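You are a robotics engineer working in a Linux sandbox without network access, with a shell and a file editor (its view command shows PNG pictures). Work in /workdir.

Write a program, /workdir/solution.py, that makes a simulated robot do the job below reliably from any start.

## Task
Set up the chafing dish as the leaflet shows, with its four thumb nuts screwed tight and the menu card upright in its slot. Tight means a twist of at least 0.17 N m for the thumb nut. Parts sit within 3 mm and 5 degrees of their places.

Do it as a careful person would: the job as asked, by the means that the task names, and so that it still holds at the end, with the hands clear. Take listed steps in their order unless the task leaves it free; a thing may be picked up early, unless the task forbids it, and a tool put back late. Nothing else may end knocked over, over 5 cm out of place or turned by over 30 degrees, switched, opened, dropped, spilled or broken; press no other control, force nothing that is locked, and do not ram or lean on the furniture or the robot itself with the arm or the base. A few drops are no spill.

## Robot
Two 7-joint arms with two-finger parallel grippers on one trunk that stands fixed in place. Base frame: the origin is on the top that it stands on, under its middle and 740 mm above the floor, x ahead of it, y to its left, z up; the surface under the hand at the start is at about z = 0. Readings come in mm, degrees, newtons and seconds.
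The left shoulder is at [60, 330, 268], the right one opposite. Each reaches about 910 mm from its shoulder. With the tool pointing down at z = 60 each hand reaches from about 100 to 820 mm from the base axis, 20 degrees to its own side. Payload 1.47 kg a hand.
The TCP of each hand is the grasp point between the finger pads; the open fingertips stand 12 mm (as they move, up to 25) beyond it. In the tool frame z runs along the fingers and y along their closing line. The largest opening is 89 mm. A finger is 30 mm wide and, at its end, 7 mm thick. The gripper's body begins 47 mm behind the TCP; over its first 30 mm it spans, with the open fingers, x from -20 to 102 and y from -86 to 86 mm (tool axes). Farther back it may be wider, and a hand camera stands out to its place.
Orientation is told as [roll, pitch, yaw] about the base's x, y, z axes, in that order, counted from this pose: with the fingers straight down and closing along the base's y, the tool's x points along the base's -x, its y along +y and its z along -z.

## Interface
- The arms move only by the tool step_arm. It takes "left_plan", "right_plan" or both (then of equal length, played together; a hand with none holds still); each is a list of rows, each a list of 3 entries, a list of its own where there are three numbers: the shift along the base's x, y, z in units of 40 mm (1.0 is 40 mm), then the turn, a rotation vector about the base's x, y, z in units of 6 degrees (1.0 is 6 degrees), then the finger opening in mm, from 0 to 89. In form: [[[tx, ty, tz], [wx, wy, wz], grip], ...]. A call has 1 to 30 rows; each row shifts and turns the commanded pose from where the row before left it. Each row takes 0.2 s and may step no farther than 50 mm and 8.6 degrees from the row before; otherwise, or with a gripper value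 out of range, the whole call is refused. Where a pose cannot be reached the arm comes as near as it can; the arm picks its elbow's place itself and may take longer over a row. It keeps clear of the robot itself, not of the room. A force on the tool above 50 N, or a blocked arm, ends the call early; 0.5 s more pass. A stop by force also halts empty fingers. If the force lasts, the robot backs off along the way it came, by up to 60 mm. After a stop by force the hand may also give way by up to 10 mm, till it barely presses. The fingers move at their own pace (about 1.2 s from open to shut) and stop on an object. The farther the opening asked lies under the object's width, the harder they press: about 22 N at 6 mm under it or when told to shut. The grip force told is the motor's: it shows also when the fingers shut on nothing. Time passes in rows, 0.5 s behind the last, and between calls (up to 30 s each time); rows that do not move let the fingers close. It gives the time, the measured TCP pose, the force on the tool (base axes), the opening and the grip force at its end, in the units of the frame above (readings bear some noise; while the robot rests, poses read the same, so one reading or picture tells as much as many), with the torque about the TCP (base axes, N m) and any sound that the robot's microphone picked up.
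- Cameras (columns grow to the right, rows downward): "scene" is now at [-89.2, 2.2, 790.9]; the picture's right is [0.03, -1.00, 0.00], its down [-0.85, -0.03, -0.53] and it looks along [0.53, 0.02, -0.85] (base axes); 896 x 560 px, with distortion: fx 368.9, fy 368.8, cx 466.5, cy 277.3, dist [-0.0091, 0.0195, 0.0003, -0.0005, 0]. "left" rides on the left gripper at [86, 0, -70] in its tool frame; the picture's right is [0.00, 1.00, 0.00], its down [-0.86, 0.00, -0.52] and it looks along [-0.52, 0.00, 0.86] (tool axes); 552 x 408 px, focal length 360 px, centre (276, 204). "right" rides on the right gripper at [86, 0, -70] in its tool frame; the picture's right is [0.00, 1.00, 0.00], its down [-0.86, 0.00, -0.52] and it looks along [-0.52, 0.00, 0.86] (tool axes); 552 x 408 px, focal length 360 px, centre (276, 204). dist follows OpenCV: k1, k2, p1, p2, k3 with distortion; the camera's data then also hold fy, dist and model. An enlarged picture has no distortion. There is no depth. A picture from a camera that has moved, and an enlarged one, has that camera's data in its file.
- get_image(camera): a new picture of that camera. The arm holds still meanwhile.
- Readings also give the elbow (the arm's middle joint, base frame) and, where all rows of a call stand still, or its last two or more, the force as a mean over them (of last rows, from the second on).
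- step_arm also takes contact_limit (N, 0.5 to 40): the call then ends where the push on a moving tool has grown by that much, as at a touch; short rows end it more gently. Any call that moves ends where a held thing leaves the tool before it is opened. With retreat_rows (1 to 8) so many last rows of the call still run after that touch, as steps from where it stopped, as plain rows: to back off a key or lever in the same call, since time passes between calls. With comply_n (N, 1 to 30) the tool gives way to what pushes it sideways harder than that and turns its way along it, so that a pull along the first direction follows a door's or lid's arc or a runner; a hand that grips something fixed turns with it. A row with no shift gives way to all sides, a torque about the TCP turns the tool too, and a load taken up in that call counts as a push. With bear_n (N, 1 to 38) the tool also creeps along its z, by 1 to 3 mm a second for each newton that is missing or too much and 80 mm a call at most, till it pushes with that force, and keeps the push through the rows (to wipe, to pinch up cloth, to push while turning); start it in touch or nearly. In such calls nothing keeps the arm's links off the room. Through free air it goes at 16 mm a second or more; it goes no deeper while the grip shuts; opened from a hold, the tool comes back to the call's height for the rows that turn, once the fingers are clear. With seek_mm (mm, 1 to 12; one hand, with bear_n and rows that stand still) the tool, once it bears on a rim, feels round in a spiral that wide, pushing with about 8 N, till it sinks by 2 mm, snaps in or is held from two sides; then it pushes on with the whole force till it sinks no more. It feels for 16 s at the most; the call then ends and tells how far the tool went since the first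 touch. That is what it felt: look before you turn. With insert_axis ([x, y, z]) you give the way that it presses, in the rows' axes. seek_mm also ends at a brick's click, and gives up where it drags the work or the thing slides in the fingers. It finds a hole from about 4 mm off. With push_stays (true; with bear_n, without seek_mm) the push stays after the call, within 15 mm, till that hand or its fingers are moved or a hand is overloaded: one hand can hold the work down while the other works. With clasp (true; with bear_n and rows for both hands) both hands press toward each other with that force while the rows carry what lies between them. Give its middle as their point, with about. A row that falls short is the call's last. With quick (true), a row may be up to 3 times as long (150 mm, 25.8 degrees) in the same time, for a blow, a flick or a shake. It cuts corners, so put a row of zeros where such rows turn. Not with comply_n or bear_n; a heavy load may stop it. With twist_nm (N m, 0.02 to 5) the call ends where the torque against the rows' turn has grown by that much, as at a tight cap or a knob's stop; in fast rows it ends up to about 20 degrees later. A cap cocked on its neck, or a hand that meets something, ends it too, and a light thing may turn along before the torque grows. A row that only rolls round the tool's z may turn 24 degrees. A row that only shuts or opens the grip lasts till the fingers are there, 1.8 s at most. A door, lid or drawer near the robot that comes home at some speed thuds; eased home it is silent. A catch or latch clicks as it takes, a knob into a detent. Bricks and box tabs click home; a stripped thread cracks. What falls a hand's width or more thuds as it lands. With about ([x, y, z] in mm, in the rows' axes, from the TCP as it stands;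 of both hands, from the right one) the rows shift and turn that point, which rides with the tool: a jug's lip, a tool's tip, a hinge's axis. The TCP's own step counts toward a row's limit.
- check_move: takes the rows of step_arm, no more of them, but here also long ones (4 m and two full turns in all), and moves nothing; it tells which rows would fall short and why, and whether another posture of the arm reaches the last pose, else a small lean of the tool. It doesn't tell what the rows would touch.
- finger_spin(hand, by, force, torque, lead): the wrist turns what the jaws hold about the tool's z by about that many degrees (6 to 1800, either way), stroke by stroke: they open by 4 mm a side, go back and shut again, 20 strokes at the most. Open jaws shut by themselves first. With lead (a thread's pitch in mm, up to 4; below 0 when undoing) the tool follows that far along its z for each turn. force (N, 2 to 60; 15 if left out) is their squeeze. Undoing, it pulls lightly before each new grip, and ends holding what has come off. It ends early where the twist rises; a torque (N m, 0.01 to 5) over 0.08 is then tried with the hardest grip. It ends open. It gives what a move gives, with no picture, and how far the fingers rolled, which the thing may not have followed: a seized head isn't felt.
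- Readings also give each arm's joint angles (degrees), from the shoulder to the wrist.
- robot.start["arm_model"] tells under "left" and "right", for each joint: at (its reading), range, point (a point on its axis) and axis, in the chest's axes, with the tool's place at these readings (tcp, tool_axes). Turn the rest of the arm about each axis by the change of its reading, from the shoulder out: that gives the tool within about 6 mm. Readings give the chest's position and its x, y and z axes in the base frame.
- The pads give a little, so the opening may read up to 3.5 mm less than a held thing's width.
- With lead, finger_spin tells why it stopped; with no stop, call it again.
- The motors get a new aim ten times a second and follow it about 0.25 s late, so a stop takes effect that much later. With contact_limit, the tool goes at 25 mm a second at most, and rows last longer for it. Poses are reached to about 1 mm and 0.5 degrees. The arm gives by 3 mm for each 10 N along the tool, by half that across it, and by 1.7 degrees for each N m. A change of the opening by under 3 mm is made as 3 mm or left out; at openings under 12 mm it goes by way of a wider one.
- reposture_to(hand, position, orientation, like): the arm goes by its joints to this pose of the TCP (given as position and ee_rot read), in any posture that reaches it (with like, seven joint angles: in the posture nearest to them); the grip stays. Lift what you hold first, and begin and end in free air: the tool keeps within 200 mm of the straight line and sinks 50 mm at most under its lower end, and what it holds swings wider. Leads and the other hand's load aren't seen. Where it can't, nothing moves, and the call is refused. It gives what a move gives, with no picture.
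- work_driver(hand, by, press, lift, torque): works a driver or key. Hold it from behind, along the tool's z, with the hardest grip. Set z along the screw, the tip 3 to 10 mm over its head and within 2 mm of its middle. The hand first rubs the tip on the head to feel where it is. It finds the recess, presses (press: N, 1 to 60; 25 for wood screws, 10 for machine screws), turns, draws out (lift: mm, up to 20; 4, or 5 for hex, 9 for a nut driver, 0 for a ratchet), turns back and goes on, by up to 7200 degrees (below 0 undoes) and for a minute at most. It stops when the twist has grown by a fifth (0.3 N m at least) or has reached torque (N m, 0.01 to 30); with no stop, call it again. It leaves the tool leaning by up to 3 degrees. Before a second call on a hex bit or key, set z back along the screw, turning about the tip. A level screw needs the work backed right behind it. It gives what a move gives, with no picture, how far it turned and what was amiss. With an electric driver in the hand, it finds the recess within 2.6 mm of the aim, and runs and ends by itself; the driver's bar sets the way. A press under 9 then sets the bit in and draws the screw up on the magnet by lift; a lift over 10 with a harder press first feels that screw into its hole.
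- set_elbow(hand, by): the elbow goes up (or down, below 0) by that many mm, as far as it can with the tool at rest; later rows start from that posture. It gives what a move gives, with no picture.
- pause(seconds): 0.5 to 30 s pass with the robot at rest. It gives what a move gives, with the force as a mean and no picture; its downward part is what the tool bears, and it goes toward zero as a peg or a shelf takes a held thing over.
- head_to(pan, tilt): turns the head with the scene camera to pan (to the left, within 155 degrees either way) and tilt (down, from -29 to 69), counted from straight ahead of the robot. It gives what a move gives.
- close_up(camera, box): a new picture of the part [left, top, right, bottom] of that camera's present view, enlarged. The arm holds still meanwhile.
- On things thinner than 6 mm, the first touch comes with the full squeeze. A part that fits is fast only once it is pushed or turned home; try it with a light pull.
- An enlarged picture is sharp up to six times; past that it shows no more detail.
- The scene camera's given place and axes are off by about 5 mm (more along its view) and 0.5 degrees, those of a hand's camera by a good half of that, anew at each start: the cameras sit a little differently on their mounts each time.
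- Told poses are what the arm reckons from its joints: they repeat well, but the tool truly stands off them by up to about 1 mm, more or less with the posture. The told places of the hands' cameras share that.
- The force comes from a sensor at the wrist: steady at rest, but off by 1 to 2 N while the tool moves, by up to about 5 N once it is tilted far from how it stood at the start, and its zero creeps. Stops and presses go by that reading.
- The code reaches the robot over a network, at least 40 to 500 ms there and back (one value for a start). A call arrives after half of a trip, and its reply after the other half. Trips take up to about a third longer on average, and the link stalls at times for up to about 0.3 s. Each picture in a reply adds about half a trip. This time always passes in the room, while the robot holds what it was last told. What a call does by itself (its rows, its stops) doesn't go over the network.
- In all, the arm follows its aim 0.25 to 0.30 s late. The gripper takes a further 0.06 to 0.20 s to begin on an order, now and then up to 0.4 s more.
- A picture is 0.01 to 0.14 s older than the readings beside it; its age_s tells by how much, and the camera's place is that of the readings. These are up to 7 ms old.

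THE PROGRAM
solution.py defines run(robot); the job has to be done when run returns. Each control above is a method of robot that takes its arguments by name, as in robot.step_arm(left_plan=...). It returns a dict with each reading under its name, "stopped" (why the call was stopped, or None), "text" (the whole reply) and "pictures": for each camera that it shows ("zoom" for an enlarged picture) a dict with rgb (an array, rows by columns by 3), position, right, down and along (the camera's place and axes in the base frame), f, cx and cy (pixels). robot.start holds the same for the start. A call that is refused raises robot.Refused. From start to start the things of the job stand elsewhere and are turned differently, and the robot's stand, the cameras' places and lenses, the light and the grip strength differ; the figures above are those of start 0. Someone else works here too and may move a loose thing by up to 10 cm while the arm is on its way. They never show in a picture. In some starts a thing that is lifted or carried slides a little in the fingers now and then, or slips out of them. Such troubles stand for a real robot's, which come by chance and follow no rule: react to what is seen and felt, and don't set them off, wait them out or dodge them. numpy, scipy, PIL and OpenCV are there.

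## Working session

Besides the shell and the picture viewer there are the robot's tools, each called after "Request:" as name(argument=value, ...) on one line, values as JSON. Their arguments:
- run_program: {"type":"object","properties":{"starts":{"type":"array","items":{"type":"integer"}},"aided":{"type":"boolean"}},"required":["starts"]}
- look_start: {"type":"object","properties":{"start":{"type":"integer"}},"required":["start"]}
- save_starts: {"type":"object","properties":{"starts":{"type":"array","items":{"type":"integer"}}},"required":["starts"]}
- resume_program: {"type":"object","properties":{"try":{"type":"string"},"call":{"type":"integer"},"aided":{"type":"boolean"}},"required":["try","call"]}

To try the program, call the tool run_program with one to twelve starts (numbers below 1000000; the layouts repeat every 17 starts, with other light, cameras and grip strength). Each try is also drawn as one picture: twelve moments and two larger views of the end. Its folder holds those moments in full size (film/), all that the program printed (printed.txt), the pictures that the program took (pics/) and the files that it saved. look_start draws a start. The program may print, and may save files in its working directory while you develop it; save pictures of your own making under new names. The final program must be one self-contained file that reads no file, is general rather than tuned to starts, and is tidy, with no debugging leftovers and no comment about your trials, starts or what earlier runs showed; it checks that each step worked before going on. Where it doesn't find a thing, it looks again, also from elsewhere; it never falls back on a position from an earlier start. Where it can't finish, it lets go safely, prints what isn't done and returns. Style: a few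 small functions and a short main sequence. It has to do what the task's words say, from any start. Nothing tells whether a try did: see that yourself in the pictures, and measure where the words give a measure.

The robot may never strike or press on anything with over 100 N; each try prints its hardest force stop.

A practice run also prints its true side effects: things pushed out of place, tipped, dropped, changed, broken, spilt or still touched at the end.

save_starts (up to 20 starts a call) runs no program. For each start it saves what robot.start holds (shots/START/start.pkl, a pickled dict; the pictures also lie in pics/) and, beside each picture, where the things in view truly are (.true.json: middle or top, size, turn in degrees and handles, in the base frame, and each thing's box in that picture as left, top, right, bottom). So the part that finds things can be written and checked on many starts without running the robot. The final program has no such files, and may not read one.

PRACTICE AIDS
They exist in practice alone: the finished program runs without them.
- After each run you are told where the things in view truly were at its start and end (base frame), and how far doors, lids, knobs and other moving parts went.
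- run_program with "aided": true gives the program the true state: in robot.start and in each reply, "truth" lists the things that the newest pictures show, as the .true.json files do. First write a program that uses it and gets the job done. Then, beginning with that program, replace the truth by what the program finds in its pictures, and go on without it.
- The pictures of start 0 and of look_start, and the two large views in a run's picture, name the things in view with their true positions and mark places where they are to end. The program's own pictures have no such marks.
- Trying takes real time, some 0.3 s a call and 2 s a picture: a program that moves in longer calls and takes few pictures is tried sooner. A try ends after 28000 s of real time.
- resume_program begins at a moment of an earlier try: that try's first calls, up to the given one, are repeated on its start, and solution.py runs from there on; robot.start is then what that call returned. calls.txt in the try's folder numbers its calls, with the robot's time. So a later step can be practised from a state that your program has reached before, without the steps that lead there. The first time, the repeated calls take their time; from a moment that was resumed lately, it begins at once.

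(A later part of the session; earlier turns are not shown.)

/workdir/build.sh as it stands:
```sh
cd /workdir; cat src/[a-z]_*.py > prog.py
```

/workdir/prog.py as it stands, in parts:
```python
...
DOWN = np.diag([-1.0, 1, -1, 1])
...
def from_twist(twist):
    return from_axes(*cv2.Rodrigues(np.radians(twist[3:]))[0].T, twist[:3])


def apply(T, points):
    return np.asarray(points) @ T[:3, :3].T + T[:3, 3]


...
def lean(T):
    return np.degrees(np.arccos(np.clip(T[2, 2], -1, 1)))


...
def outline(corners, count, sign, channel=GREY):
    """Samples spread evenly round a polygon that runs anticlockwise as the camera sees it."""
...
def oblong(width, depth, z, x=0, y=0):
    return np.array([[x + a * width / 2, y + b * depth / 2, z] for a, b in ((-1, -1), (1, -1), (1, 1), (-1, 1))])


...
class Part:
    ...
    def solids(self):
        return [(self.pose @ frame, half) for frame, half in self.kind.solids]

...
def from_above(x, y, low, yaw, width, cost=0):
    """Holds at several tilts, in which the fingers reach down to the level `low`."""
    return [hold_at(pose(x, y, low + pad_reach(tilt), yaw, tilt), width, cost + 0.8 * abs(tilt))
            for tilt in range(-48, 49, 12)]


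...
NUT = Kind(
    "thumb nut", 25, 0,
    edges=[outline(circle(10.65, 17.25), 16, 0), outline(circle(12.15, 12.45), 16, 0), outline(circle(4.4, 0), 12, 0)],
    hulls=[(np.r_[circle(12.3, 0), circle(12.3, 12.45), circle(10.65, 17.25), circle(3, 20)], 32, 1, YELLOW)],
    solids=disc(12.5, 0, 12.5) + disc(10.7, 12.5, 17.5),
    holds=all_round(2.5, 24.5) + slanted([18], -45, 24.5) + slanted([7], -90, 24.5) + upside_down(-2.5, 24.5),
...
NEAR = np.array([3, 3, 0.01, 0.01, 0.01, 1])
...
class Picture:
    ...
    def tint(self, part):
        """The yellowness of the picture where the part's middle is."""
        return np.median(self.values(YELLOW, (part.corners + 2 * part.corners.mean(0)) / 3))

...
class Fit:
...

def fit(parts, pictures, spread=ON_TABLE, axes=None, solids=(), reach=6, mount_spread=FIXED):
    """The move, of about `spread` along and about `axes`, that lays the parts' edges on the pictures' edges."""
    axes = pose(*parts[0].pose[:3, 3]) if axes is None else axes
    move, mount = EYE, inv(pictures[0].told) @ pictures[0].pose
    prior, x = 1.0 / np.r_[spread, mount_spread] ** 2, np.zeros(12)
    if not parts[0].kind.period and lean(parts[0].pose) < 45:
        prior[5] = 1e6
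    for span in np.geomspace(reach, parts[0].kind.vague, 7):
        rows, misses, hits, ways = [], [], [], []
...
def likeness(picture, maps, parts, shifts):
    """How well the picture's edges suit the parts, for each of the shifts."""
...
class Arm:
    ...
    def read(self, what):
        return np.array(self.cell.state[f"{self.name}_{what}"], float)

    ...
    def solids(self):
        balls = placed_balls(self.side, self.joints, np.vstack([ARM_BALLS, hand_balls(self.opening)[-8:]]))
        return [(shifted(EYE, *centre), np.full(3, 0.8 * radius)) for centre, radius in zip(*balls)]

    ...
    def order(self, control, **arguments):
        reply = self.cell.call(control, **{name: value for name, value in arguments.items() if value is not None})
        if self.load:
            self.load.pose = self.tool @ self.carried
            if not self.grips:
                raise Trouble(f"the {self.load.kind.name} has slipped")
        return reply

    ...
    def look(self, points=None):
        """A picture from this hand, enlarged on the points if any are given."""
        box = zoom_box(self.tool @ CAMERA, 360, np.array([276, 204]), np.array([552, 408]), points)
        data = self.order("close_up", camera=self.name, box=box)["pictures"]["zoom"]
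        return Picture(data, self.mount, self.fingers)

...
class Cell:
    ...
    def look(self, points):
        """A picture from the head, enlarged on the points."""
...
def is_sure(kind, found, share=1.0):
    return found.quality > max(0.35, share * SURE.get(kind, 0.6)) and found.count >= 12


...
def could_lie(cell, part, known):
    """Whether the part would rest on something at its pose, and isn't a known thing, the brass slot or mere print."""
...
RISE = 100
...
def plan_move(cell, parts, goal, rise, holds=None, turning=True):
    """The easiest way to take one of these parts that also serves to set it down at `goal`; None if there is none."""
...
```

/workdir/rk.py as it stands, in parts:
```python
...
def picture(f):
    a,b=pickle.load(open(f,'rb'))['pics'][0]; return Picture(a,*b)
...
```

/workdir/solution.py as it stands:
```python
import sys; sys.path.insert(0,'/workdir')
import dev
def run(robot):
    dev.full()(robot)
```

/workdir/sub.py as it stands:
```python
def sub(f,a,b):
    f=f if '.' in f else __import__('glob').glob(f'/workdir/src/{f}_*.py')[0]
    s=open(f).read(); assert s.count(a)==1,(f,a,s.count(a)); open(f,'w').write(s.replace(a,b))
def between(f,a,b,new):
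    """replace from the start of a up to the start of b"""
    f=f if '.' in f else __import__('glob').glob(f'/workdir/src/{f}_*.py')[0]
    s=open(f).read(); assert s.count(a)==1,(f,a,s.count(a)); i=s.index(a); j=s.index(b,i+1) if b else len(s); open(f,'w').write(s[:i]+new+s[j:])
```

```bash
cd /workdir; grep -h 'EXC' runs/0[2-4]*/printed.txt | sort | uniq -c | cut -c1-160; awk 'length>120{print FILENAME":"FNR":"$0}' src/*.py; python - <<'E'
import ast,re,collections
s=open('prog.py').read(); t=ast.parse(s); words=collections.Counter(re.findall(r'\w+',re.sub(r'""".*?"""','',s,flags=re.S)))
for n in ast.walk(t):
    if isinstance(n,(ast.FunctionDef,ast.ClassDef)) and words[n.name]<2: print('unused',n.name)
    if isinstance(n,ast.FunctionDef):
        loads={x.id for x in ast.walk(n) if isinstance(x,ast.Name) and isinstance(x.ctx,ast.Load)}
        for v in {x.id for x in ast.walk(n) if isinstance(x,ast.Name) and isinstance(x.ctx,ast.Store)}|{a.arg for a in n.args.args}:
            if v not in loads and v not in('_','self'): print('unused var',n.name,v)
        if n.end_lineno-n.lineno>22: print('long',n.name,n.end_lineno-n.lineno)
for n in t.body:
    if isinstance(n,ast.Assign):
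        for x in ast.walk(n.targets[0]):
            if isinstance(x,ast.Name) and words[x.id]<2: print('unused const',x.id)
E
grep -n '#' prog.py | grep -v '# -----' | sed 's/.*#/#/' | tr '\n' ' '
```

```text
      1 EXC Lost('the food dish is not where it should be')
      1 EXC Trouble("a burner tray can't be found")
      1 EXC Trouble("a rack can't be found")
      1 EXC Trouble("the burner tray can't be found")
      1 EXC Trouble("the cameras can't be calibrated on the burner tray")
      1 EXC Trouble("the food dish can't be found")
      1 EXC Trouble("the leg can't be found")
      1 EXC Trouble("the leg couldn't be seated")
      3 EXC Trouble("the pan frame can't be found")
      1 EXC Trouble("the water pan can't be found")
      1 EXC Trouble('the burner tray is not where it should be')
      1 EXC Trouble('the right arm has no free path')
      1 EXC Trouble('the water pan has slipped')
src/b_parts.py:158:    return [hold for s in (-1, 1) for flip in (0, 180) for hold in from_above(s * x, s * y, low, yaw + flip, width, cost)]
src/b_parts.py:282:    edges=[outline(apply(T @ BOARD, oblong(426, 304, 0)), 72, 1), outline(apply(T, oblong(426, 192, 3, y=96.5)), 48, 1)],
src/c_vision.py:171:    worst = np.linalg.eigvals(np.linalg.solve(ways.T @ ways + 3 * np.eye(2), ways.T * hits @ ways + 1.2 * np.eye(2))).real
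src/c_vision.py:235:    rough = sorted([(likeness(first, maps[0], [part], across), part) for part in parts], key=lambda pair: -pair[0].max())
src/e_robot.py:70:        return self.order("step_arm", **{f"{self.name}_plan": [[[0, 0, 0], [0, 0, 0], self.opening]] * count}, **options)
src/f_finding.py:160:        if is_sure(kind, result, 0.95) and could_lie(cell, seen, part) and any(p.tint(seen) > kind.tint for p in pictures):
src/f_finding.py:253:        return not is_sure(part.kind, fit([part], [cell.look(part.corners)], NEAR, solids=cell.solids(but=[part])), 0.75)
src/f_finding.py:261:    for part in sorted(cell.parts, key=lambda part: (bool(part.kind.holds), not part.lost, bool(part.base), -part.kind.size)):
src/g_handling.py:211:    """A posture that holds the load over pose T nearly on its edge, where it has less leverage; None if there is none."""
src/g_handling.py:224:    """The handiest of the load's like turns for coming down to `goal`, and the posture for it; None if there is none."""
src/h_steps.py:136:        plan = plan_move(cell, [nut], nut.pose, RISE, [hold for hold in NUT.holds if lean(hold.grasp @ DOWN) < 1], False)
long fit 30
unused run
long match 24
# the fingers come down open by this much more # the hand goes in and out by this much along its fingers # it looks the same after this turn; 0 if round # convex bodies seen by their silhouettes # holds for sliding it along # poses in which it looks nearly the same # the most that it may lean after a fall # how far its free end may sag in the fingers # its true edges may lie this far from the ones given # the least yellowness of its middle # the part that it sits in or on # the share of the edge samples in view that the pictures show # link, place in the link's frame, radius # the most that each joint turns in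 one move # the part in the hand, and its pose in the tool's frame # the last picture of the table with nothing amiss # the loose parts as they stood at first # of the cameras on their mounts # from this angle, the right wrist can turn on by half a turn # a touch higher than this over the seat is on its rim # its handle is low: the pads need all of it # their seats don't centre them 
```

```bash
cd /workdir; cat > /tmp/e.py <<'E'
from sub import *
sub('b','''    return [hold for s in (-1, 1) for flip in (0, 180) for hold in from_above(s * x, s * y, low, yaw + flip, width, cost)]''',
'''    return [hold for s, flip in product((-1, 1), (0, 180))
            for hold in from_above(s * x, s * y, low, yaw + flip, width, cost)]''')
sub('b','''72, 1), outline(apply(T, oblong(426, 192''','''72, 1),
           outline(apply(T, oblong(426, 192''')
sub('c','''    worst = np.linalg.eigvals(np.linalg.solve(ways.T @ ways + 3 * np.eye(2), ways.T * hits @ ways + 1.2 * np.eye(2))).real
    return Fit(move, min(hits.sum() / (len(hits) + 3), 1.6 * worst.min()), len(hits), mount @ from_twist(x[6:]))
''','''    return Fit(move, share_shown(hits, ways), len(hits), mount @ from_twist(x[6:]))
''')
sub('c','''def fit(parts, pictures''','''def share_shown(hits, ways):
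    """The share of the edge samples that are hits; less if those that face some one way are mostly misses."""
    shares = np.linalg.solve(ways.T @ ways + 3 * np.eye(2), ways.T * hits @ ways + 1.2 * np.eye(2))
    return min(hits.sum() / (len(hits) + 3), 1.6 * np.linalg.eigvals(shares).real.min())


def fit(parts, pictures''')
sub('c','''    rough = sorted([(likeness(first, maps[0], [part], across), part) for part in parts], key=lambda pair: -pair[0].max())
    found, best = [], []
    for score, part in rough[:1200]:''','''    rough = [(likeness(first, maps[0], [part], across), part) for part in parts]
    found, best = [], []
    for score, part in sorted(rough, key=lambda pair: -pair[0].max())[:1200]:''')
sub('e','''        return self.order("step_arm", **{f"{self.name}_plan": [[[0, 0, 0], [0, 0, 0], self.opening]] * count}, **options)''',
'''        rows = [[[0, 0, 0], [0, 0, 0], self.opening]] * count
        return self.order("step_arm", **{f"{self.name}_plan": rows}, **options)''')
sub('f','''        if is_sure(kind, result, 0.95) and could_lie(cell, seen, part) and any(p.tint(seen) > kind.tint for p in pictures):''',
'''        tinted = any(picture.tint(seen) > kind.tint for picture in pictures)
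        if tinted and is_sure(kind, result, 0.95) and could_lie(cell, seen, part):''')
sub('f','''        return not is_sure(part.kind, fit([part], [cell.look(part.corners)], NEAR, solids=cell.solids(but=[part])), 0.75)''',
'''        seen = fit([part], [cell.look(part.corners)], NEAR, solids=cell.solids(but=[part]))
        return not is_sure(part.kind, seen, 0.75)''')
sub('f','''key=lambda part: (bool(part.kind.holds), not part.lost, bool(part.base), -part.kind.size)):''','''key=lambda one: (bool(one.kind.holds), not one.lost, bool(one.base), -one.kind.size)):''')
sub('f','''    for part in sorted(cell.parts, key=lambda one: (bool(one.kind.holds), not one.lost, bool(one.base), -one.kind.size)):''',
'''    for part in sorted(cell.parts, key=lambda p: (bool(p.kind.holds), not p.lost, bool(p.base), -p.kind.size)):''')
sub('g','''nearly on its edge, where it has less leverage; None if there is none."""''','''nearly on its edge, where it has less leverage, or None."""''')
sub('g','''for coming down to `goal`, and the posture for it; None if there is none."""''','''for coming down to `goal` and the posture for it, or None."""''')
sub('h','''        plan = plan_move(cell, [nut], nut.pose, RISE, [hold for hold in NUT.holds if lean(hold.grasp @ DOWN) < 1], False)''',
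'''        upright = [hold for hold in NUT.holds if lean(hold.grasp @ DOWN) < 1]
        plan = plan_move(cell, [nut], nut.pose, RISE, upright, False)''')
E
PYTHONPATH=. python /tmp/e.py; sh build.sh; awk 'length>120{print FILENAME":"FNR":"$0}' src/*.py; export OMP_NUM_THREADS=1; (python cal.py 1 2 > /tmp/a.txt & python fake.py 12 1 > /tmp/b.txt 2>&1; wait); cat /tmp/a.txt; tail -5 /tmp/b.txt | cut -c1-200; cp prog.py solution.py; python -c "import solution"
```

```text
212 0.1 0.1 0.0 0.0 | 0.2
213 0.2 0.2 0.1 0.1 | 0.1
214 FAIL4 FAIL4 0.0 0.1 | 0.2
215 0.1 0.1 0.1 0.1 | 0.1
217 0.1 0.1 0.6 0.6 | 0.4
218 0.1 0.2 0.3 0.2 | 0.4
220 0.1 0.0 0.1 0.1 | 0.1
221 0.1 0.1 0.0 0.1 | 0.2
222 0.1 0.1 0.1 0.1 | 0.5
223 0.1 0.1 0.2 0.2 | 0.2
224 0.2 0.2 0.2 0.2 | 0.3
   pan (29, 'slide') calls42 15s ['cost 60>6']
1: 17
   tray (45, 'travel') calls13 3s ['cost 1014>47']
   frame (45, 'travel') calls28 1s ['side0', 'side120', 'side240']
   card (42, 'slide') calls38 3s ['short2@glide/withdraw']
```

Request:
run_program(starts=[225,226,227,228,229,230,231,232,233,234,235,236])

```text
start 225: the program ran to its end; ended at 1846 s after 775 calls; force stops 0; side effects: none; picture: runs/045_start225/film.png
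truly, at the start (base frame, mm): burner tray middle [556.0, -86.0, 17.0], turned 139.0 degrees; square leg middle [755.0, -72.0, 66.0], turned 135.0 degrees; square leg middle [720.0, -36.0, 66.0], turned 135.0 degrees; square leg middle [685.0, -1.0, 66.0], turned 135.0 degrees; square leg middle [650.0, 35.0, 66.0], turned 135.0 degrees; fuel can middle [424.0, 253.0, 21.0], turned 137.0 degrees; fuel can middle [337.0, 365.0, 21.0], turned 148.0 degrees; pan frame middle [880.0, -277.0, 6.0], turned 135.0 degrees; water pan middle [709.0, -426.0, 35.0], turned 141.0 degrees; food dish middle [285.0, 22.0, 32.0], turned -144.0 degrees; dish lid middle [386.0, 113.0, 16.0], turned -130.0 degrees; food dish middle [117.0, 115.0, 32.0], turned -96.0 degrees; dish lid middle [248.0, 247.0, 16.0], turned -131.0 degrees; menu card middle [583.0, 102.0, 33.0], turned 135.0 degrees; thumb nut middle [544.0, 198.0, 10.0], turned 143.0 degrees; thumb nut middle [486.0, 217.0, 10.0], turned 132.0 degrees
truly, at the end (base frame, mm): burner tray middle [530.0, -115.0, 17.0], turned 139.0 degrees; square leg middle [380.0, -78.0, 73.0], turned 47.0 degrees; square leg middle [666.0, -168.0, 73.0], turned 137.0 degrees; square leg middle [587.0, -258.0, 73.0], turned 137.0 degrees; square leg middle [459.0, 12.0, 73.0], turned 137.0 degrees; fuel can middle [565.0, -160.0, 33.0], turned 141.0 degrees; pan frame middle [523.0, -123.0, 118.0], turned 139.0 degrees; water pan middle [523.0, -123.0, 116.0], turned 139.0 degrees; food dish middle [564.0, -157.0, 117.0], turned 139.0 degrees; dish lid middle [564.0, -158.0, 157.0], turned 139.0 degrees; food dish middle [484.0, -88.0, 117.0], turned 139.0 degrees; dish lid middle [484.0, -88.0, 157.0], turned 139.0 degrees; menu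 card middle [589.0, -46.0, 40.0], turned 139.0 degrees; thumb nut middle [459.0, 12.0, 134.0], turned 133.0 degrees; thumb nut middle [380.0, -78.0, 134.0], turned 109.0 degrees; thumb nut middle [587.0, -258.0, 134.0], turned 144.0 degrees

start 226: the program ran to its end; ended at 1659 s after 667 calls; force stops 0; side effects: none; picture: runs/045_start226/film.png
truly, at the start (base frame, mm): burner tray middle [543.0, 113.0, 17.0], turned 91.0 degrees; square leg middle [732.0, -47.0, 66.0], turned 91.0 degrees; square leg middle [732.0, 3.0, 66.0], turned 91.0 degrees; square leg middle [731.0, 53.0, 66.0], turned 91.0 degrees; square leg middle [730.0, 103.0, 66.0], turned 91.0 degrees; fuel can middle [751.0, 449.0, 21.0], turned 85.0 degrees; fuel can middle [759.0, 560.0, 21.0], turned 89.0 degrees; pan frame middle [674.0, -273.0, 6.0], turned 93.0 degrees; water pan middle [476.0, -209.0, 35.0], turned 90.0 degrees; food dish middle [470.0, 366.0, 32.0], turned -180.0 degrees; dish lid middle [601.0, 365.0, 16.0], turned 173.0 degrees; food dish middle [432.0, 527.0, 32.0], turned 177.0 degrees; dish lid middle [563.0, 560.0, 16.0], turned 179.0 degrees; menu card middle [729.0, 198.0, 33.0], turned 91.0 degrees; thumb nut middle [767.0, 320.0, 10.0], turned 88.0 degrees; thumb nut middle [780.0, 370.0, 10.0], turned 93.0 degrees
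truly, at the end (base frame, mm): burner tray middle [543.0, 113.0, 17.0], turned 91.0 degrees; square leg middle [475.0, -25.0, 73.0], turned 89.0 degrees; square leg middle [469.0, 248.0, 73.0], turned -1.0 degrees; fuel can middle [531.0, 167.0, 33.0], turned 90.0 degrees; fuel can middle [532.0, 58.0, 33.0], turned 90.0 degrees; pan frame middle [533.0, 113.0, 118.0], turned 91.0 degrees; water pan middle [533.0, 113.0, 116.0], turned 91.0 degrees; food dish middle [532.0, 59.0, 117.0], turned 90.0 degrees; dish lid middle [531.0, 165.0, 157.0], turned 91.0 degrees; food dish middle [531.0, 166.0, 117.0], turned 91.0 degrees; dish lid middle [534.0, 58.0, 157.0], turned 90.0 degrees; thumb nut middle [469.0, 248.0, 134.0], turned 76.0 degrees; thumb nut middle [474.0, -25.0, 134.0], turned 87.0 degrees; thumb nut middle [589.0, 251.0, 134.0], turned 91.0 degrees; thumb nut middle [595.0, -23.0, 134.0], turned 93.0 degrees

start 227: the program ran to its end; ended at 1954 s after 848 calls; force stops 0; side effects: none; picture: runs/045_start227/film.png
truly, at the start (base frame, mm): burner tray middle [539.0, -94.0, 17.0], turned 133.0 degrees; square leg middle [750.0, -101.0, 66.0], turned 126.0 degrees; square leg middle [720.0, -60.0, 66.0], turned 126.0 degrees; square leg middle [691.0, -20.0, 66.0], turned 126.0 degrees; square leg middle [661.0, 20.0, 66.0], turned 126.0 degrees; fuel can middle [421.0, 266.0, 21.0], turned 160.0 degrees; fuel can middle [350.0, 326.0, 21.0], turned 116.0 degrees; pan frame middle [870.0, -260.0, 6.0], turned 133.0 degrees; water pan middle [695.0, -374.0, 35.0], turned 136.0 degrees; food dish middle [291.0, 8.0, 32.0], turned -141.0 degrees; dish lid middle [384.0, 120.0, 16.0], turned -141.0 degrees; food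 dish middle [122.0, 78.0, 32.0], turned -135.0 degrees; dish lid middle [224.0, 260.0, 16.0], turned -156.0 degrees; menu card middle [605.0, 97.0, 33.0], turned 126.0 degrees; thumb nut middle [547.0, 185.0, 10.0], turned 153.0 degrees; thumb nut middle [511.0, 230.0, 10.0], turned 117.0 degrees
truly, at the end (base frame, mm): burner tray middle [539.0, -94.0, 17.0], turned 133.0 degrees; square leg middle [393.0, -43.0, 73.0], turned 41.0 degrees; square leg middle [480.0, 39.0, 73.0], turned 41.0 degrees; square leg middle [668.0, -160.0, 73.0], turned 132.0 degrees; square leg middle [581.0, -242.0, 73.0], turned 132.0 degrees; fuel can middle [569.0, -141.0, 33.0], turned 158.0 degrees; fuel can middle [493.0, -62.0, 33.0], turned 115.0 degrees; pan frame middle [531.0, -103.0, 118.0], turned 134.0 degrees; water pan middle [532.0, -102.0, 116.0], turned 134.0 degrees; food dish middle [568.0, -141.0, 117.0], turned -46.0 degrees; dish lid middle [568.0, -140.0, 157.0], turned 134.0 degrees; food dish middle [494.0, -65.0, 117.0], turned -47.0 degrees; dish lid middle [494.0, -64.0, 157.0], turned 133.0 degrees; menu card middle [605.0, -32.0, 40.0], turned 133.0 degrees; thumb nut middle [480.0, 39.0, 134.0], turned 143.0 degrees; thumb nut middle [393.0, -43.0, 134.0], turned 108.0 degrees
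Trying again: the pan frame has slipped
Trying again: the food dish has slipped

start 228: the program ran to its end; ended at 1775 s after 687 calls; force stops 0; side effects: none; picture: runs/045_start228/film.png
truly, at the start (base frame, mm): burner tray middle [531.0, -95.0, 17.0], turned 136.0 degrees; square leg middle [772.0, -41.0, 66.0], turned 135.0 degrees; square leg middle [737.0, -5.0, 66.0], turned 135.0 degrees; square leg middle [702.0, 30.0, 66.0], turned 135.0 degrees; square leg middle [667.0, 66.0, 66.0], turned 135.0 degrees; fuel can middle [403.0, 254.0, 21.0], turned 138.0 degrees; fuel can middle [341.0, 304.0, 21.0], turned 129.0 degrees; pan frame middle [874.0, -317.0, 6.0], turned 137.0 degrees; water pan middle [697.0, -437.0, 35.0], turned 133.0 degrees; food dish middle [284.0, 10.0, 32.0], turned -138.0 degrees; dish lid middle [392.0, 113.0, 16.0], turned -133.0 degrees; food dish middle [114.0, 79.0, 32.0], turned -138.0 degrees; dish lid middle [231.0, 222.0, 16.0], turned -144.0 degrees; menu card middle [600.0, 133.0, 33.0], turned 135.0 degrees; thumb nut middle [538.0, 104.0, 10.0], turned 156.0 degrees; thumb nut middle [536.0, 198.0, 10.0], turned 154.0 degrees
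truly, at the end (base frame, mm): burner tray middle [531.0, -95.0, 17.0], turned 136.0 degrees; square leg middle [383.0, -52.0, 73.0], turned 44.0 degrees; square leg middle [581.0, -241.0, 73.0], turned 135.0 degrees; square leg middle [465.0, 35.0, 73.0], turned 135.0 degrees; fuel can middle [564.0, -142.0, 33.0], turned 139.0 degrees; fuel can middle [483.0, -66.0, 33.0], turned 130.0 degrees; pan frame middle [523.0, -103.0, 118.0], turned 137.0 degrees; water pan middle [522.0, -102.0, 116.0], turned 137.0 degrees; food dish middle [560.0, -139.0, 117.0], turned 137.0 degrees; dish lid middle [485.0, -66.0, 157.0], turned 136.0 degrees; food dish middle [484.0, -67.0, 117.0], turned -44.0 degrees; dish lid middle [560.0, -139.0, 157.0], turned 137.0 degrees; menu card middle [592.0, -30.0, 40.0], turned 136.0 degrees; thumb nut middle [383.0, -52.0, 134.0], turned 145.0 degrees; thumb nut middle [465.0, 35.0, 134.0], turned 149.0 degrees; thumb nut middle [664.0, -154.0, 134.0], turned 105.0 degrees

start 229: the program ran to its end; ended at 2061 s after 874 calls; force stops 0; side effects: none; picture: runs/045_start229/film.png
truly, at the start (base frame, mm): burner tray middle [566.0, -86.0, 17.0], turned 140.0 degrees; square leg middle [767.0, -67.0, 66.0], turned 135.0 degrees; square leg middle [732.0, -32.0, 66.0], turned 135.0 degrees; square leg middle [697.0, 4.0, 66.0], turned 135.0 degrees; square leg middle [661.0, 39.0, 66.0], turned 135.0 degrees; fuel can middle [402.0, 227.0, 21.0], turned 135.0 degrees; fuel can middle [334.0, 356.0, 21.0], turned 111.0 degrees; pan frame middle [866.0, -264.0, 6.0], turned 138.0 degrees; water pan middle [727.0, -404.0, 35.0], turned 134.0 degrees; food dish middle [284.0, -8.0, 32.0], turned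 -141.0 degrees; dish lid middle [364.0, 99.0, 16.0], turned -132.0 degrees; food dish middle [122.0, 113.0, 32.0], turned -158.0 degrees; dish lid middle [218.0, 254.0, 16.0], turned -151.0 degrees; menu card middle [594.0, 106.0, 33.0], turned 135.0 degrees; thumb nut middle [553.0, 190.0, 10.0], turned 131.0 degrees; thumb nut middle [505.0, 217.0, 10.0], turned 126.0 degrees
truly, at the end (base frame, mm): burner tray middle [542.0, -115.0, 17.0], turned 141.0 degrees; square leg middle [391.0, -83.0, 73.0], turned 49.0 degrees; square leg middle [679.0, -165.0, 73.0], turned 139.0 degrees; square leg middle [467.0, 9.0, 73.0], turned 138.0 degrees; square leg middle [602.0, -257.0, 73.0], turned 139.0 degrees; fuel can middle [578.0, -158.0, 33.0], turned 140.0 degrees; pan frame middle [535.0, -125.0, 118.0], turned 140.0 degrees; water pan middle [536.0, -126.0, 116.0], turned 141.0 degrees; food dish middle [575.0, -159.0, 117.0], turned 141.0 degrees; dish lid middle [575.0, -157.0, 157.0], turned 141.0 degrees; food dish middle [494.0, -91.0, 117.0], turned 140.0 degrees; dish lid middle [494.0, -90.0, 157.0], turned 140.0 degrees; menu card middle [599.0, -45.0, 40.0], turned 141.0 degrees; thumb nut middle [467.0, 9.0, 134.0], turned 105.0 degrees; thumb nut middle [391.0, -83.0, 134.0], turned 109.0 degrees; thumb nut middle [602.0, -257.0, 134.0], turned 125.0 degrees

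start 230: the program ran to its end; ended at 1441 s after 555 calls; force stops 0; side effects: none; picture: runs/045_start230/film.png
truly, at the start (base frame, mm): burner tray middle [528.0, -102.0, 17.0], turned 128.0 degrees; square leg middle [759.0, -58.0, 66.0], turned 131.0 degrees; square leg middle [726.0, -20.0, 66.0], turned 131.0 degrees; square leg middle [694.0, 17.0, 66.0], turned 131.0 degrees; square leg middle [661.0, 55.0, 66.0], turned 131.0 degrees; fuel can middle [438.0, 278.0, 21.0], turned 126.0 degrees; fuel can middle [298.0, 343.0, 21.0], turned 174.0 degrees; pan frame middle [890.0, -272.0, 6.0], turned 138.0 degrees; water pan middle [714.0, -397.0, 35.0], turned 138.0 degrees; food dish middle [275.0, 17.0, 32.0], turned -133.0 degrees; dish lid middle [388.0, 115.0, 16.0], turned -135.0 degrees; food dish middle [95.0, 70.0, 32.0], turned -138.0 degrees; dish lid middle [225.0, 212.0, 16.0], turned -143.0 degrees; menu card middle [599.0, 127.0, 33.0], turned 131.0 degrees; thumb nut middle [527.0, 188.0, 10.0], turned 146.0 degrees; thumb nut middle [487.0, 232.0, 10.0], turned 157.0 degrees
truly, at the end (base frame, mm): burner tray middle [528.0, -102.0, 17.0], turned 128.0 degrees; square leg middle [388.0, -37.0, 73.0], turned -142.0 degrees; square leg middle [556.0, -254.0, 73.0], turned 126.0 degrees; square leg middle [483.0, 36.0, 73.0], turned 126.0 degrees; square leg middle [650.0, -180.0, 73.0], turned 125.0 degrees; fuel can middle [553.0, -151.0, 33.0], turned 134.0 degrees; fuel can middle [486.0, -66.0, 33.0], turned -177.0 degrees; pan frame middle [520.0, -109.0, 118.0], turned 128.0 degrees; water pan middle [712.0, -398.0, 35.0], turned 136.0 degrees; food dish middle [275.0, 17.0, 32.0], turned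 -133.0 degrees; dish lid middle [387.0, 116.0, 16.0], turned -135.0 degrees; food dish middle [95.0, 70.0, 32.0], turned -138.0 degrees; dish lid middle [225.0, 212.0, 16.0], turned -143.0 degrees; menu card middle [599.0, 127.0, 33.0], turned 131.0 degrees; thumb nut middle [483.0, 36.0, 134.0], turned 135.0 degrees; thumb nut middle [454.0, 67.0, 10.0], turned -57.0 degrees
Trying again: the pan frame has slipped
Trying again: the pan frame has slipped
Trying again: the thumb nut has slipped
Trying again: no thumb nut can be brought to its place
Trying again: no thumb nut can be brought to its place
Trying again: no thumb nut can be brought to its place
Trying again: no thumb nut can be brought to its place
Trying again: no thumb nut can be brought to its place
Trying again: no thumb nut can be brought to its place
Giving up: the thumb nut doesn't get into its place
Not in place: thumb nut, water pan, food dish, food dish, dish lid, dish lid, menu card

start 231: the program ran to its end; ended at 1767 s after 721 calls; force stops 0; side effects: cd knob1 on the floor; picture: runs/045_start231/film.png
truly, at the start (base frame, mm): burner tray middle [573.0, -90.0, 17.0], turned 135.0 degrees; square leg middle [788.0, -50.0, 66.0], turned 142.0 degrees; square leg middle [749.0, -19.0, 66.0], turned 142.0 degrees; square leg middle [710.0, 12.0, 66.0], turned 142.0 degrees; square leg middle [671.0, 43.0, 66.0], turned 142.0 degrees; fuel can middle [432.0, 260.0, 21.0], turned 133.0 degrees; fuel can middle [358.0, 349.0, 21.0], turned 140.0 degrees; pan frame middle [903.0, -290.0, 6.0], turned 136.0 degrees; water pan middle [723.0, -409.0, 35.0], turned 135.0 degrees; food dish middle [298.0, -7.0, 32.0], turned -129.0 degrees; dish lid middle [406.0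, 105.0, 16.0], turned -143.0 degrees; food dish middle [151.0, 120.0, 32.0], turned -151.0 degrees; dish lid middle [285.0, 237.0, 16.0], turned -141.0 degrees; menu card middle [596.0, 102.0, 33.0], turned 142.0 degrees; thumb nut middle [529.0, 200.0, 10.0], turned 146.0 degrees; thumb nut middle [487.0, 226.0, 10.0], turned 138.0 degrees
truly, at the end (base frame, mm): burner tray middle [546.0, -117.0, 17.0], turned 135.0 degrees; square leg middle [399.0, -70.0, 73.0], turned 45.0 degrees; square leg middle [484.0, 15.0, 73.0], turned -137.0 degrees; square leg middle [592.0, -264.0, 73.0], turned 133.0 degrees; square leg middle [677.0, -180.0, 73.0], turned 133.0 degrees; fuel can middle [500.0, -87.0, 33.0], turned 132.0 degrees; fuel can middle [577.0, -165.0, 33.0], turned 155.0 degrees; pan frame middle [538.0, -125.0, 118.0], turned 135.0 degrees; water pan middle [653.0, -409.0, 35.0], turned 135.0 degrees; food dish middle [298.0, -7.0, 32.0], turned -129.0 degrees; dish lid middle [406.0, 105.0, 16.0], turned -143.0 degrees; food dish middle [151.0, 120.0, 32.0], turned -151.0 degrees; dish lid middle [285.0, 237.0, 16.0], turned -141.0 degrees; menu card middle [596.0, 102.0, 33.0], turned 142.0 degrees; thumb nut middle [484.0, 15.0, 134.0], turned 136.0 degrees; thumb nut middle [592.0, 438.0, -730.0], turned 130.0 degrees
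Trying again: the thumb nut has slipped
Trying again: a thumb nut can't be found
Trying again: a thumb nut can't be found
Trying again: a thumb nut can't be found
Trying again: a thumb nut can't be found
Trying again: a thumb nut can't be found
Trying again: a thumb nut can't be found
Giving up: the thumb nut doesn't get into its place
Not in place: thumb nut, water pan, food dish, food dish, dish lid, dish lid, menu card

start 232: the program ran to its end; ended at 1563 s after 621 calls; force stops 0; side effects: none; picture: runs/045_start232/film.png
truly, at the start (base frame, mm): burner tray middle [539.0, -98.0, 17.0], turned 134.0 degrees; square leg middle [747.0, -74.0, 66.0], turned 133.0 degrees; square leg middle [713.0, -37.0, 66.0], turned 133.0 degrees; square leg middle [679.0, 0.0, 66.0], turned 133.0 degrees; square leg middle [645.0, 37.0, 66.0], turned 133.0 degrees; fuel can middle [398.0, 247.0, 21.0], turned 144.0 degrees; fuel can middle [365.0, 353.0, 21.0], turned 134.0 degrees; pan frame middle [887.0, -310.0, 6.0], turned 131.0 degrees; water pan middle [716.0, -428.0, 35.0], turned 134.0 degrees; food dish middle [269.0, -7.0, 32.0], turned -131.0 degrees; dish lid middle [374.0, 101.0, 16.0], turned -146.0 degrees; food dish middle [131.0, 132.0, 32.0], turned -151.0 degrees; dish lid middle [248.0, 208.0, 16.0], turned -135.0 degrees; menu card middle [581.0, 107.0, 33.0], turned 133.0 degrees; thumb nut middle [529.0, 198.0, 10.0], turned 143.0 degrees; thumb nut middle [480.0, 239.0, 10.0], turned 127.0 degrees
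truly, at the end (base frame, mm): burner tray middle [539.0, -98.0, 17.0], turned 134.0 degrees; square leg middle [393.0, -48.0, 73.0], turned 133.0 degrees; square leg middle [582.0, -246.0, 73.0], turned 131.0 degrees; square leg middle [480.0, 35.0, 73.0], turned 132.0 degrees; square leg middle [669.0, -163.0, 73.0], turned 131.0 degrees; fuel can middle [569.0, -145.0, 33.0], turned 141.0 degrees; fuel can middle [493.0, -66.0, 33.0], turned 132.0 degrees; pan frame middle [532.0, -105.0, 118.0], turned 134.0 degrees; water pan middle [716.0, -428.0, 35.0], turned 134.0 degrees; food dish middle [269.0, -7.0, 32.0], turned -131.0 degrees; dish lid middle [374.0, 101.0, 16.0], turned -146.0 degrees; food dish middle [131.0, 132.0, 32.0], turned -151.0 degrees; dish lid middle [248.0, 208.0, 16.0], turned -135.0 degrees; menu card middle [582.0, 108.0, 33.0], turned 132.0 degrees; thumb nut middle [480.0, 35.0, 134.0], turned 135.0 degrees; thumb nut middle [582.0, -246.0, 134.0], turned 117.0 degrees
Trying again: the pan frame has slipped
Trying again: the thumb nut has slipped
Trying again: the thumb nut is not where it should be
Trying again: the thumb nut is not where it should be
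Trying again: no thumb nut can be brought to its place
Trying again: no thumb nut can be brought to its place
Trying again: no thumb nut can be brought to its place
Trying again: no thumb nut can be brought to its place
Trying again: no thumb nut can be brought to its place
Giving up: the thumb nut doesn't get into its place
Not in place: thumb nut, water pan, food dish, food dish, dish lid, dish lid, menu card

start 233: the program ran to its end; ended at 1945 s after 787 calls; force stops 0; side effects: none; picture: runs/045_start233/film.png
truly, at the start (base frame, mm): burner tray middle [530.0, -110.0, 17.0], turned 144.0 degrees; square leg middle [770.0, -49.0, 66.0], turned 136.0 degrees; square leg middle [735.0, -14.0, 66.0], turned 136.0 degrees; square leg middle [699.0, 21.0, 66.0], turned 136.0 degrees; square leg middle [663.0, 56.0, 66.0], turned 136.0 degrees; fuel can middle [432.0, 276.0, 21.0], turned 147.0 degrees; fuel can middle [347.0, 340.0, 21.0], turned 142.0 degrees; pan frame middle [894.0, -260.0, 6.0], turned 133.0 degrees; water pan middle [696.0, -395.0, 35.0], turned 130.0 degrees; food dish middle [272.0, 6.0, 32.0], turned -122.0 degrees; dish lid middle [396.0, 126.0, 16.0], turned -135.0 degrees; food dish middle [173.0, 154.0, 32.0], turned -130.0 degrees; dish lid middle [267.0, 251.0, 16.0], turned -133.0 degrees; menu card middle [595.0, 122.0, 33.0], turned 136.0 degrees; thumb nut middle [538.0, 188.0, 10.0], turned 155.0 degrees; thumb nut middle [484.0, 213.0, 10.0], turned 130.0 degrees
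truly, at the end (base frame, mm): burner tray middle [530.0, -110.0, 17.0], turned 144.0 degrees; square leg middle [378.0, -87.0, 73.0], turned 53.0 degrees; square leg middle [669.0, -151.0, 73.0], turned 142.0 degrees; square leg middle [447.0, 10.0, 73.0], turned 143.0 degrees; square leg middle [599.0, -248.0, 73.0], turned 143.0 degrees; fuel can middle [568.0, -152.0, 33.0], turned 157.0 degrees; fuel can middle [479.0, -87.0, 33.0], turned 136.0 degrees; pan frame middle [524.0, -120.0, 118.0], turned 144.0 degrees; water pan middle [524.0, -119.0, 116.0], turned 144.0 degrees; food dish middle [567.0, -149.0, 117.0], turned 145.0 degrees; dish lid middle [568.0, -151.0, 157.0], turned 144.0 degrees; food dish middle [480.0, -88.0, 117.0], turned 144.0 degrees; dish lid middle [481.0, -87.0, 157.0], turned 144.0 degrees; menu card middle [583.0, -36.0, 40.0], turned 144.0 degrees; thumb nut middle [447.0, 10.0, 134.0], turned 132.0 degrees; thumb nut middle [378.0, -87.0, 134.0], turned 103.0 degrees
Trying again: the thumb nut doesn't go in
Trying again: the water pan is not where it should be

start 234: the program ran to its end; ended at 1979 s after 765 calls; force stops 0; side effects: none; picture: runs/045_start234/film.png
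truly, at the start (base frame, mm): burner tray middle [551.0, 93.0, 17.0], turned 84.0 degrees; square leg middle [711.0, -41.0, 66.0], turned 89.0 degrees; square leg middle [713.0, 9.0, 66.0], turned 89.0 degrees; square leg middle [714.0, 59.0, 66.0], turned 89.0 degrees; square leg middle [715.0, 109.0, 66.0], turned 89.0 degrees; fuel can middle [733.0, 433.0, 21.0], turned 87.0 degrees; fuel can middle [727.0, 565.0, 21.0], turned 87.0 degrees; pan frame middle [675.0, -245.0, 6.0], turned 90.0 degrees; water pan middle [467.0, -260.0, 35.0], turned 93.0 degrees; food dish middle [458.0, 351.0, 32.0], turned -175.0 degrees; dish lid middle [597.0, 359.0, 16.0], turned -171.0 degrees; food dish middle [353.0, 524.0, 32.0], turned 157.0 degrees; dish lid middle [605.0, 551.0, 16.0], turned -166.0 degrees; menu card middle [718.0, 204.0, 33.0], turned 89.0 degrees; thumb nut middle [756.0, 310.0, 10.0], turned 96.0 degrees; thumb nut middle [769.0, 371.0, 10.0], turned 101.0 degrees
truly, at the end (base frame, mm): burner tray middle [513.0, 96.0, 17.0], turned 84.0 degrees; square leg middle [457.0, 239.0, 73.0], turned 82.0 degrees; square leg middle [428.0, -33.0, 73.0], turned 82.0 degrees; square leg middle [547.0, -46.0, 73.0], turned 82.0 degrees; fuel can middle [508.0, 151.0, 33.0], turned 81.0 degrees; fuel can middle [496.0, 41.0, 33.0], turned 81.0 degrees; pan frame middle [503.0, 98.0, 118.0], turned 84.0 degrees; water pan middle [502.0, 97.0, 116.0], turned 84.0 degrees; food dish middle [496.0, 44.0, 117.0], turned -96.0 degrees; dish lid middle [497.0, 44.0, 157.0], turned -96.0 degrees; food dish middle [509.0, 150.0, 117.0], turned 84.0 degrees; dish lid middle [509.0, 151.0, 157.0], turned -96.0 degrees; menu card middle [603.0, 86.0, 40.0],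 turned 84.0 degrees; thumb nut middle [457.0, 239.0, 134.0], turned 38.0 degrees; thumb nut middle [428.0, -33.0, 134.0], turned 98.0 degrees; thumb nut middle [576.0, 227.0, 134.0], turned 80.0 degrees
Trying again: the thumb nut has slipped
Trying again: the thumb nut has slipped

start 235: the program ran to its end; ended at 1589 s after 637 calls; force stops 0; side effects: none; picture: runs/045_start235/film.png
truly, at the start (base frame, mm): burner tray middle [537.0, -117.0, 17.0], turned 131.0 degrees; square leg middle [742.0, -69.0, 66.0], turned 128.0 degrees; square leg middle [711.0, -30.0, 66.0], turned 128.0 degrees; square leg middle [680.0, 10.0, 66.0], turned 128.0 degrees; square leg middle [650.0, 49.0, 66.0], turned 128.0 degrees; fuel can middle [422.0, 282.0, 21.0], turned 137.0 degrees; fuel can middle [344.0, 365.0, 21.0], turned 129.0 degrees; pan frame middle [900.0, -285.0, 6.0], turned 135.0 degrees; water pan middle [709.0, -410.0, 35.0], turned 142.0 degrees; food dish middle [317.0, 17.0, 32.0], turned -137.0 degrees; dish lid middle [385.0, 97.0, 16.0], turned -135.0 degrees; food dish middle [177.0, 133.0, 32.0], turned -130.0 degrees; dish lid middle [282.0, 240.0, 16.0], turned -126.0 degrees; menu card middle [591.0, 124.0, 33.0], turned 128.0 degrees; thumb nut middle [523.0, 189.0, 10.0], turned 137.0 degrees; thumb nut middle [505.0, 233.0, 10.0], turned 131.0 degrees
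truly, at the end (base frame, mm): burner tray middle [537.0, -117.0, 17.0], turned 131.0 degrees; square leg middle [394.0, -60.0, 73.0], turned 129.0 degrees; square leg middle [485.0, 19.0, 73.0], turned 129.0 degrees; square leg middle [573.0, -267.0, 73.0], turned 39.0 degrees; square leg middle [664.0, -189.0, 73.0], turned 129.0 degrees; fuel can middle [564.0, -166.0, 33.0], turned 133.0 degrees; fuel can middle [494.0, -83.0, 33.0], turned 125.0 degrees; pan frame middle [529.0, -125.0, 118.0], turned 130.0 degrees; water pan middle [529.0, -124.0, 116.0], turned 131.0 degrees; food dish middle [495.0, -84.0, 117.0], turned -49.0 degrees; dish lid middle [496.0, -84.0, 157.0], turned -49.0 degrees; food dish middle [564.0, -164.0, 117.0], turned -49.0 degrees; dish lid middle [565.0, -164.0, 157.0], turned -49.0 degrees; menu card middle [607.0, -58.0, 40.0], turned 131.0 degrees; thumb nut middle [485.0, 19.0, 134.0], turned 129.0 degrees; thumb nut middle [394.0, -60.0, 134.0], turned 120.0 degrees

start 236: the program ran to its end; ended at 138 s after 56 calls; force stops 0; side effects: none; picture: runs/045_start236/film.png
truly, at the start (base frame, mm): burner tray middle [545.0, -101.0, 17.0], turned 133.0 degrees; square leg middle [782.0, -59.0, 66.0], turned 144.0 degrees; square leg middle [742.0, -30.0, 66.0], turned 144.0 degrees; square leg middle [701.0, -1.0, 66.0], turned 144.0 degrees; fuel can middle [427.0, 259.0, 21.0], turned 123.0 degrees; fuel can middle [362.0, 341.0, 21.0], turned 120.0 degrees; pan frame middle [872.0, -249.0, 6.0], turned 136.0 degrees; water pan middle [717.0, -405.0, 35.0], turned 127.0 degrees; food dish middle [294.0, 28.0, 32.0], turned -140.0 degrees; dish lid middle [386.0, 123.0, 16.0], turned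 -143.0 degrees; food dish middle [131.0, 147.0, 32.0], turned -111.0 degrees; dish lid middle [251.0, 241.0, 16.0], turned -143.0 degrees; menu card middle [585.0, 86.0, 32.0], turned 144.0 degrees; thumb nut middle [558.0, 186.0, 10.0], turned 126.0 degrees; thumb nut middle [498.0, 200.0, 10.0], turned 141.0 degrees; thumb nut middle [507.0, 134.0, 10.0], turned 103.0 degrees
truly, at the end (base frame, mm): burner tray middle [545.0, -101.0, 17.0], turned 133.0 degrees; square leg middle [782.0, -59.0, 66.0], turned 144.0 degrees; square leg middle [742.0, -30.0, 66.0], turned 144.0 degrees; square leg middle [701.0, -1.0, 66.0], turned 144.0 degrees; fuel can middle [427.0, 259.0, 21.0], turned 123.0 degrees; fuel can middle [362.0, 341.0, 21.0], turned 120.0 degrees; pan frame middle [872.0, -249.0, 6.0], turned 136.0 degrees; water pan middle [717.0, -405.0, 35.0], turned 127.0 degrees; food dish middle [294.0, 28.0, 32.0], turned -140.0 degrees; dish lid middle [386.0, 123.0, 16.0], turned -143.0 degrees; food dish middle [131.0, 147.0, 32.0], turned -111.0 degrees; dish lid middle [251.0, 241.0, 16.0], turned -143.0 degrees; menu card middle [585.0, 86.0, 32.0], turned 144.0 degrees; thumb nut middle [558.0, 186.0, 10.0], turned 126.0 degrees; thumb nut middle [498.0, 200.0, 10.0], turned 141.0 degrees; thumb nut middle [507.0, 134.0, 10.0], turned 103.0 degrees
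Giving up: a burner tray can't be found
Not in place: fuel can, leg, pan frame, thumb nut, water pan, food dish, dish lid, menu card
```

```bash
cd /workdir; ls runs/045_start230 runs/045_start230/film; head -5 runs/045_start230/calls.txt; ls runs/045_start230/pics | wc -l; cat mo.py; for r in runs/03[1-9]_start* runs/04[0-4]_start*; do f=$r/log.txt; [ -f $f ] || continue; a=$(grep -c 'PRINT.*thumb nut has slipped' $f); d=$(grep -c 'DONE thumb' $f); echo $a $d; done | awk '{a+=$1;d+=$2}END{print a,d}'
```

```text
runs/045_start230:
calls.txt
film
film.png
pics
printed.txt
solution.py

runs/045_start230/film:
00_0s.png
01_65s.png
02_90s.png
03_166s.png
04_205s.png
05_287s.png
06_355s.png
07_499s.png
08_622s.png
09_1045s.png
10_1274s.png
11_1441s.png
1 1.5 s step_arm
2 2.9 s step_arm
3 4.2 s head_to
4 4.4 s get_image
5 6.9 s reposture_to
406
"""mo.py RUN n1 n2 ... : montage of overlay pictures -> v/a.png"""
import sys,cv2,numpy as np,os
run=sys.argv[1]; ims=[]
for a in sys.argv[2:]:
    if '_' in a: run=a; continue
    im=cv2.imread(f'/workdir/runs/{run}/o/{int(a):04d}.jpg'); h=int(os.environ.get('H',408))
    im=cv2.resize(im,(im.shape[1]*h//im.shape[0],h),interpolation=cv2.INTER_AREA); cv2.putText(im,a,(4,16),0,.6,(0,255,255),2); ims.append(im)
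n=int(os.environ.get('N',2)); rows=[np.hstack(ims[i:i+n]) for i in range(0,len(ims),n)]; w=max(r.shape[1] for r in rows)
cv2.imwrite('/workdir/v/a.png',np.vstack([np.pad(r,((0,0),(0,w-r.shape[1]),(0,0))) for r in rows]))
9 168
```

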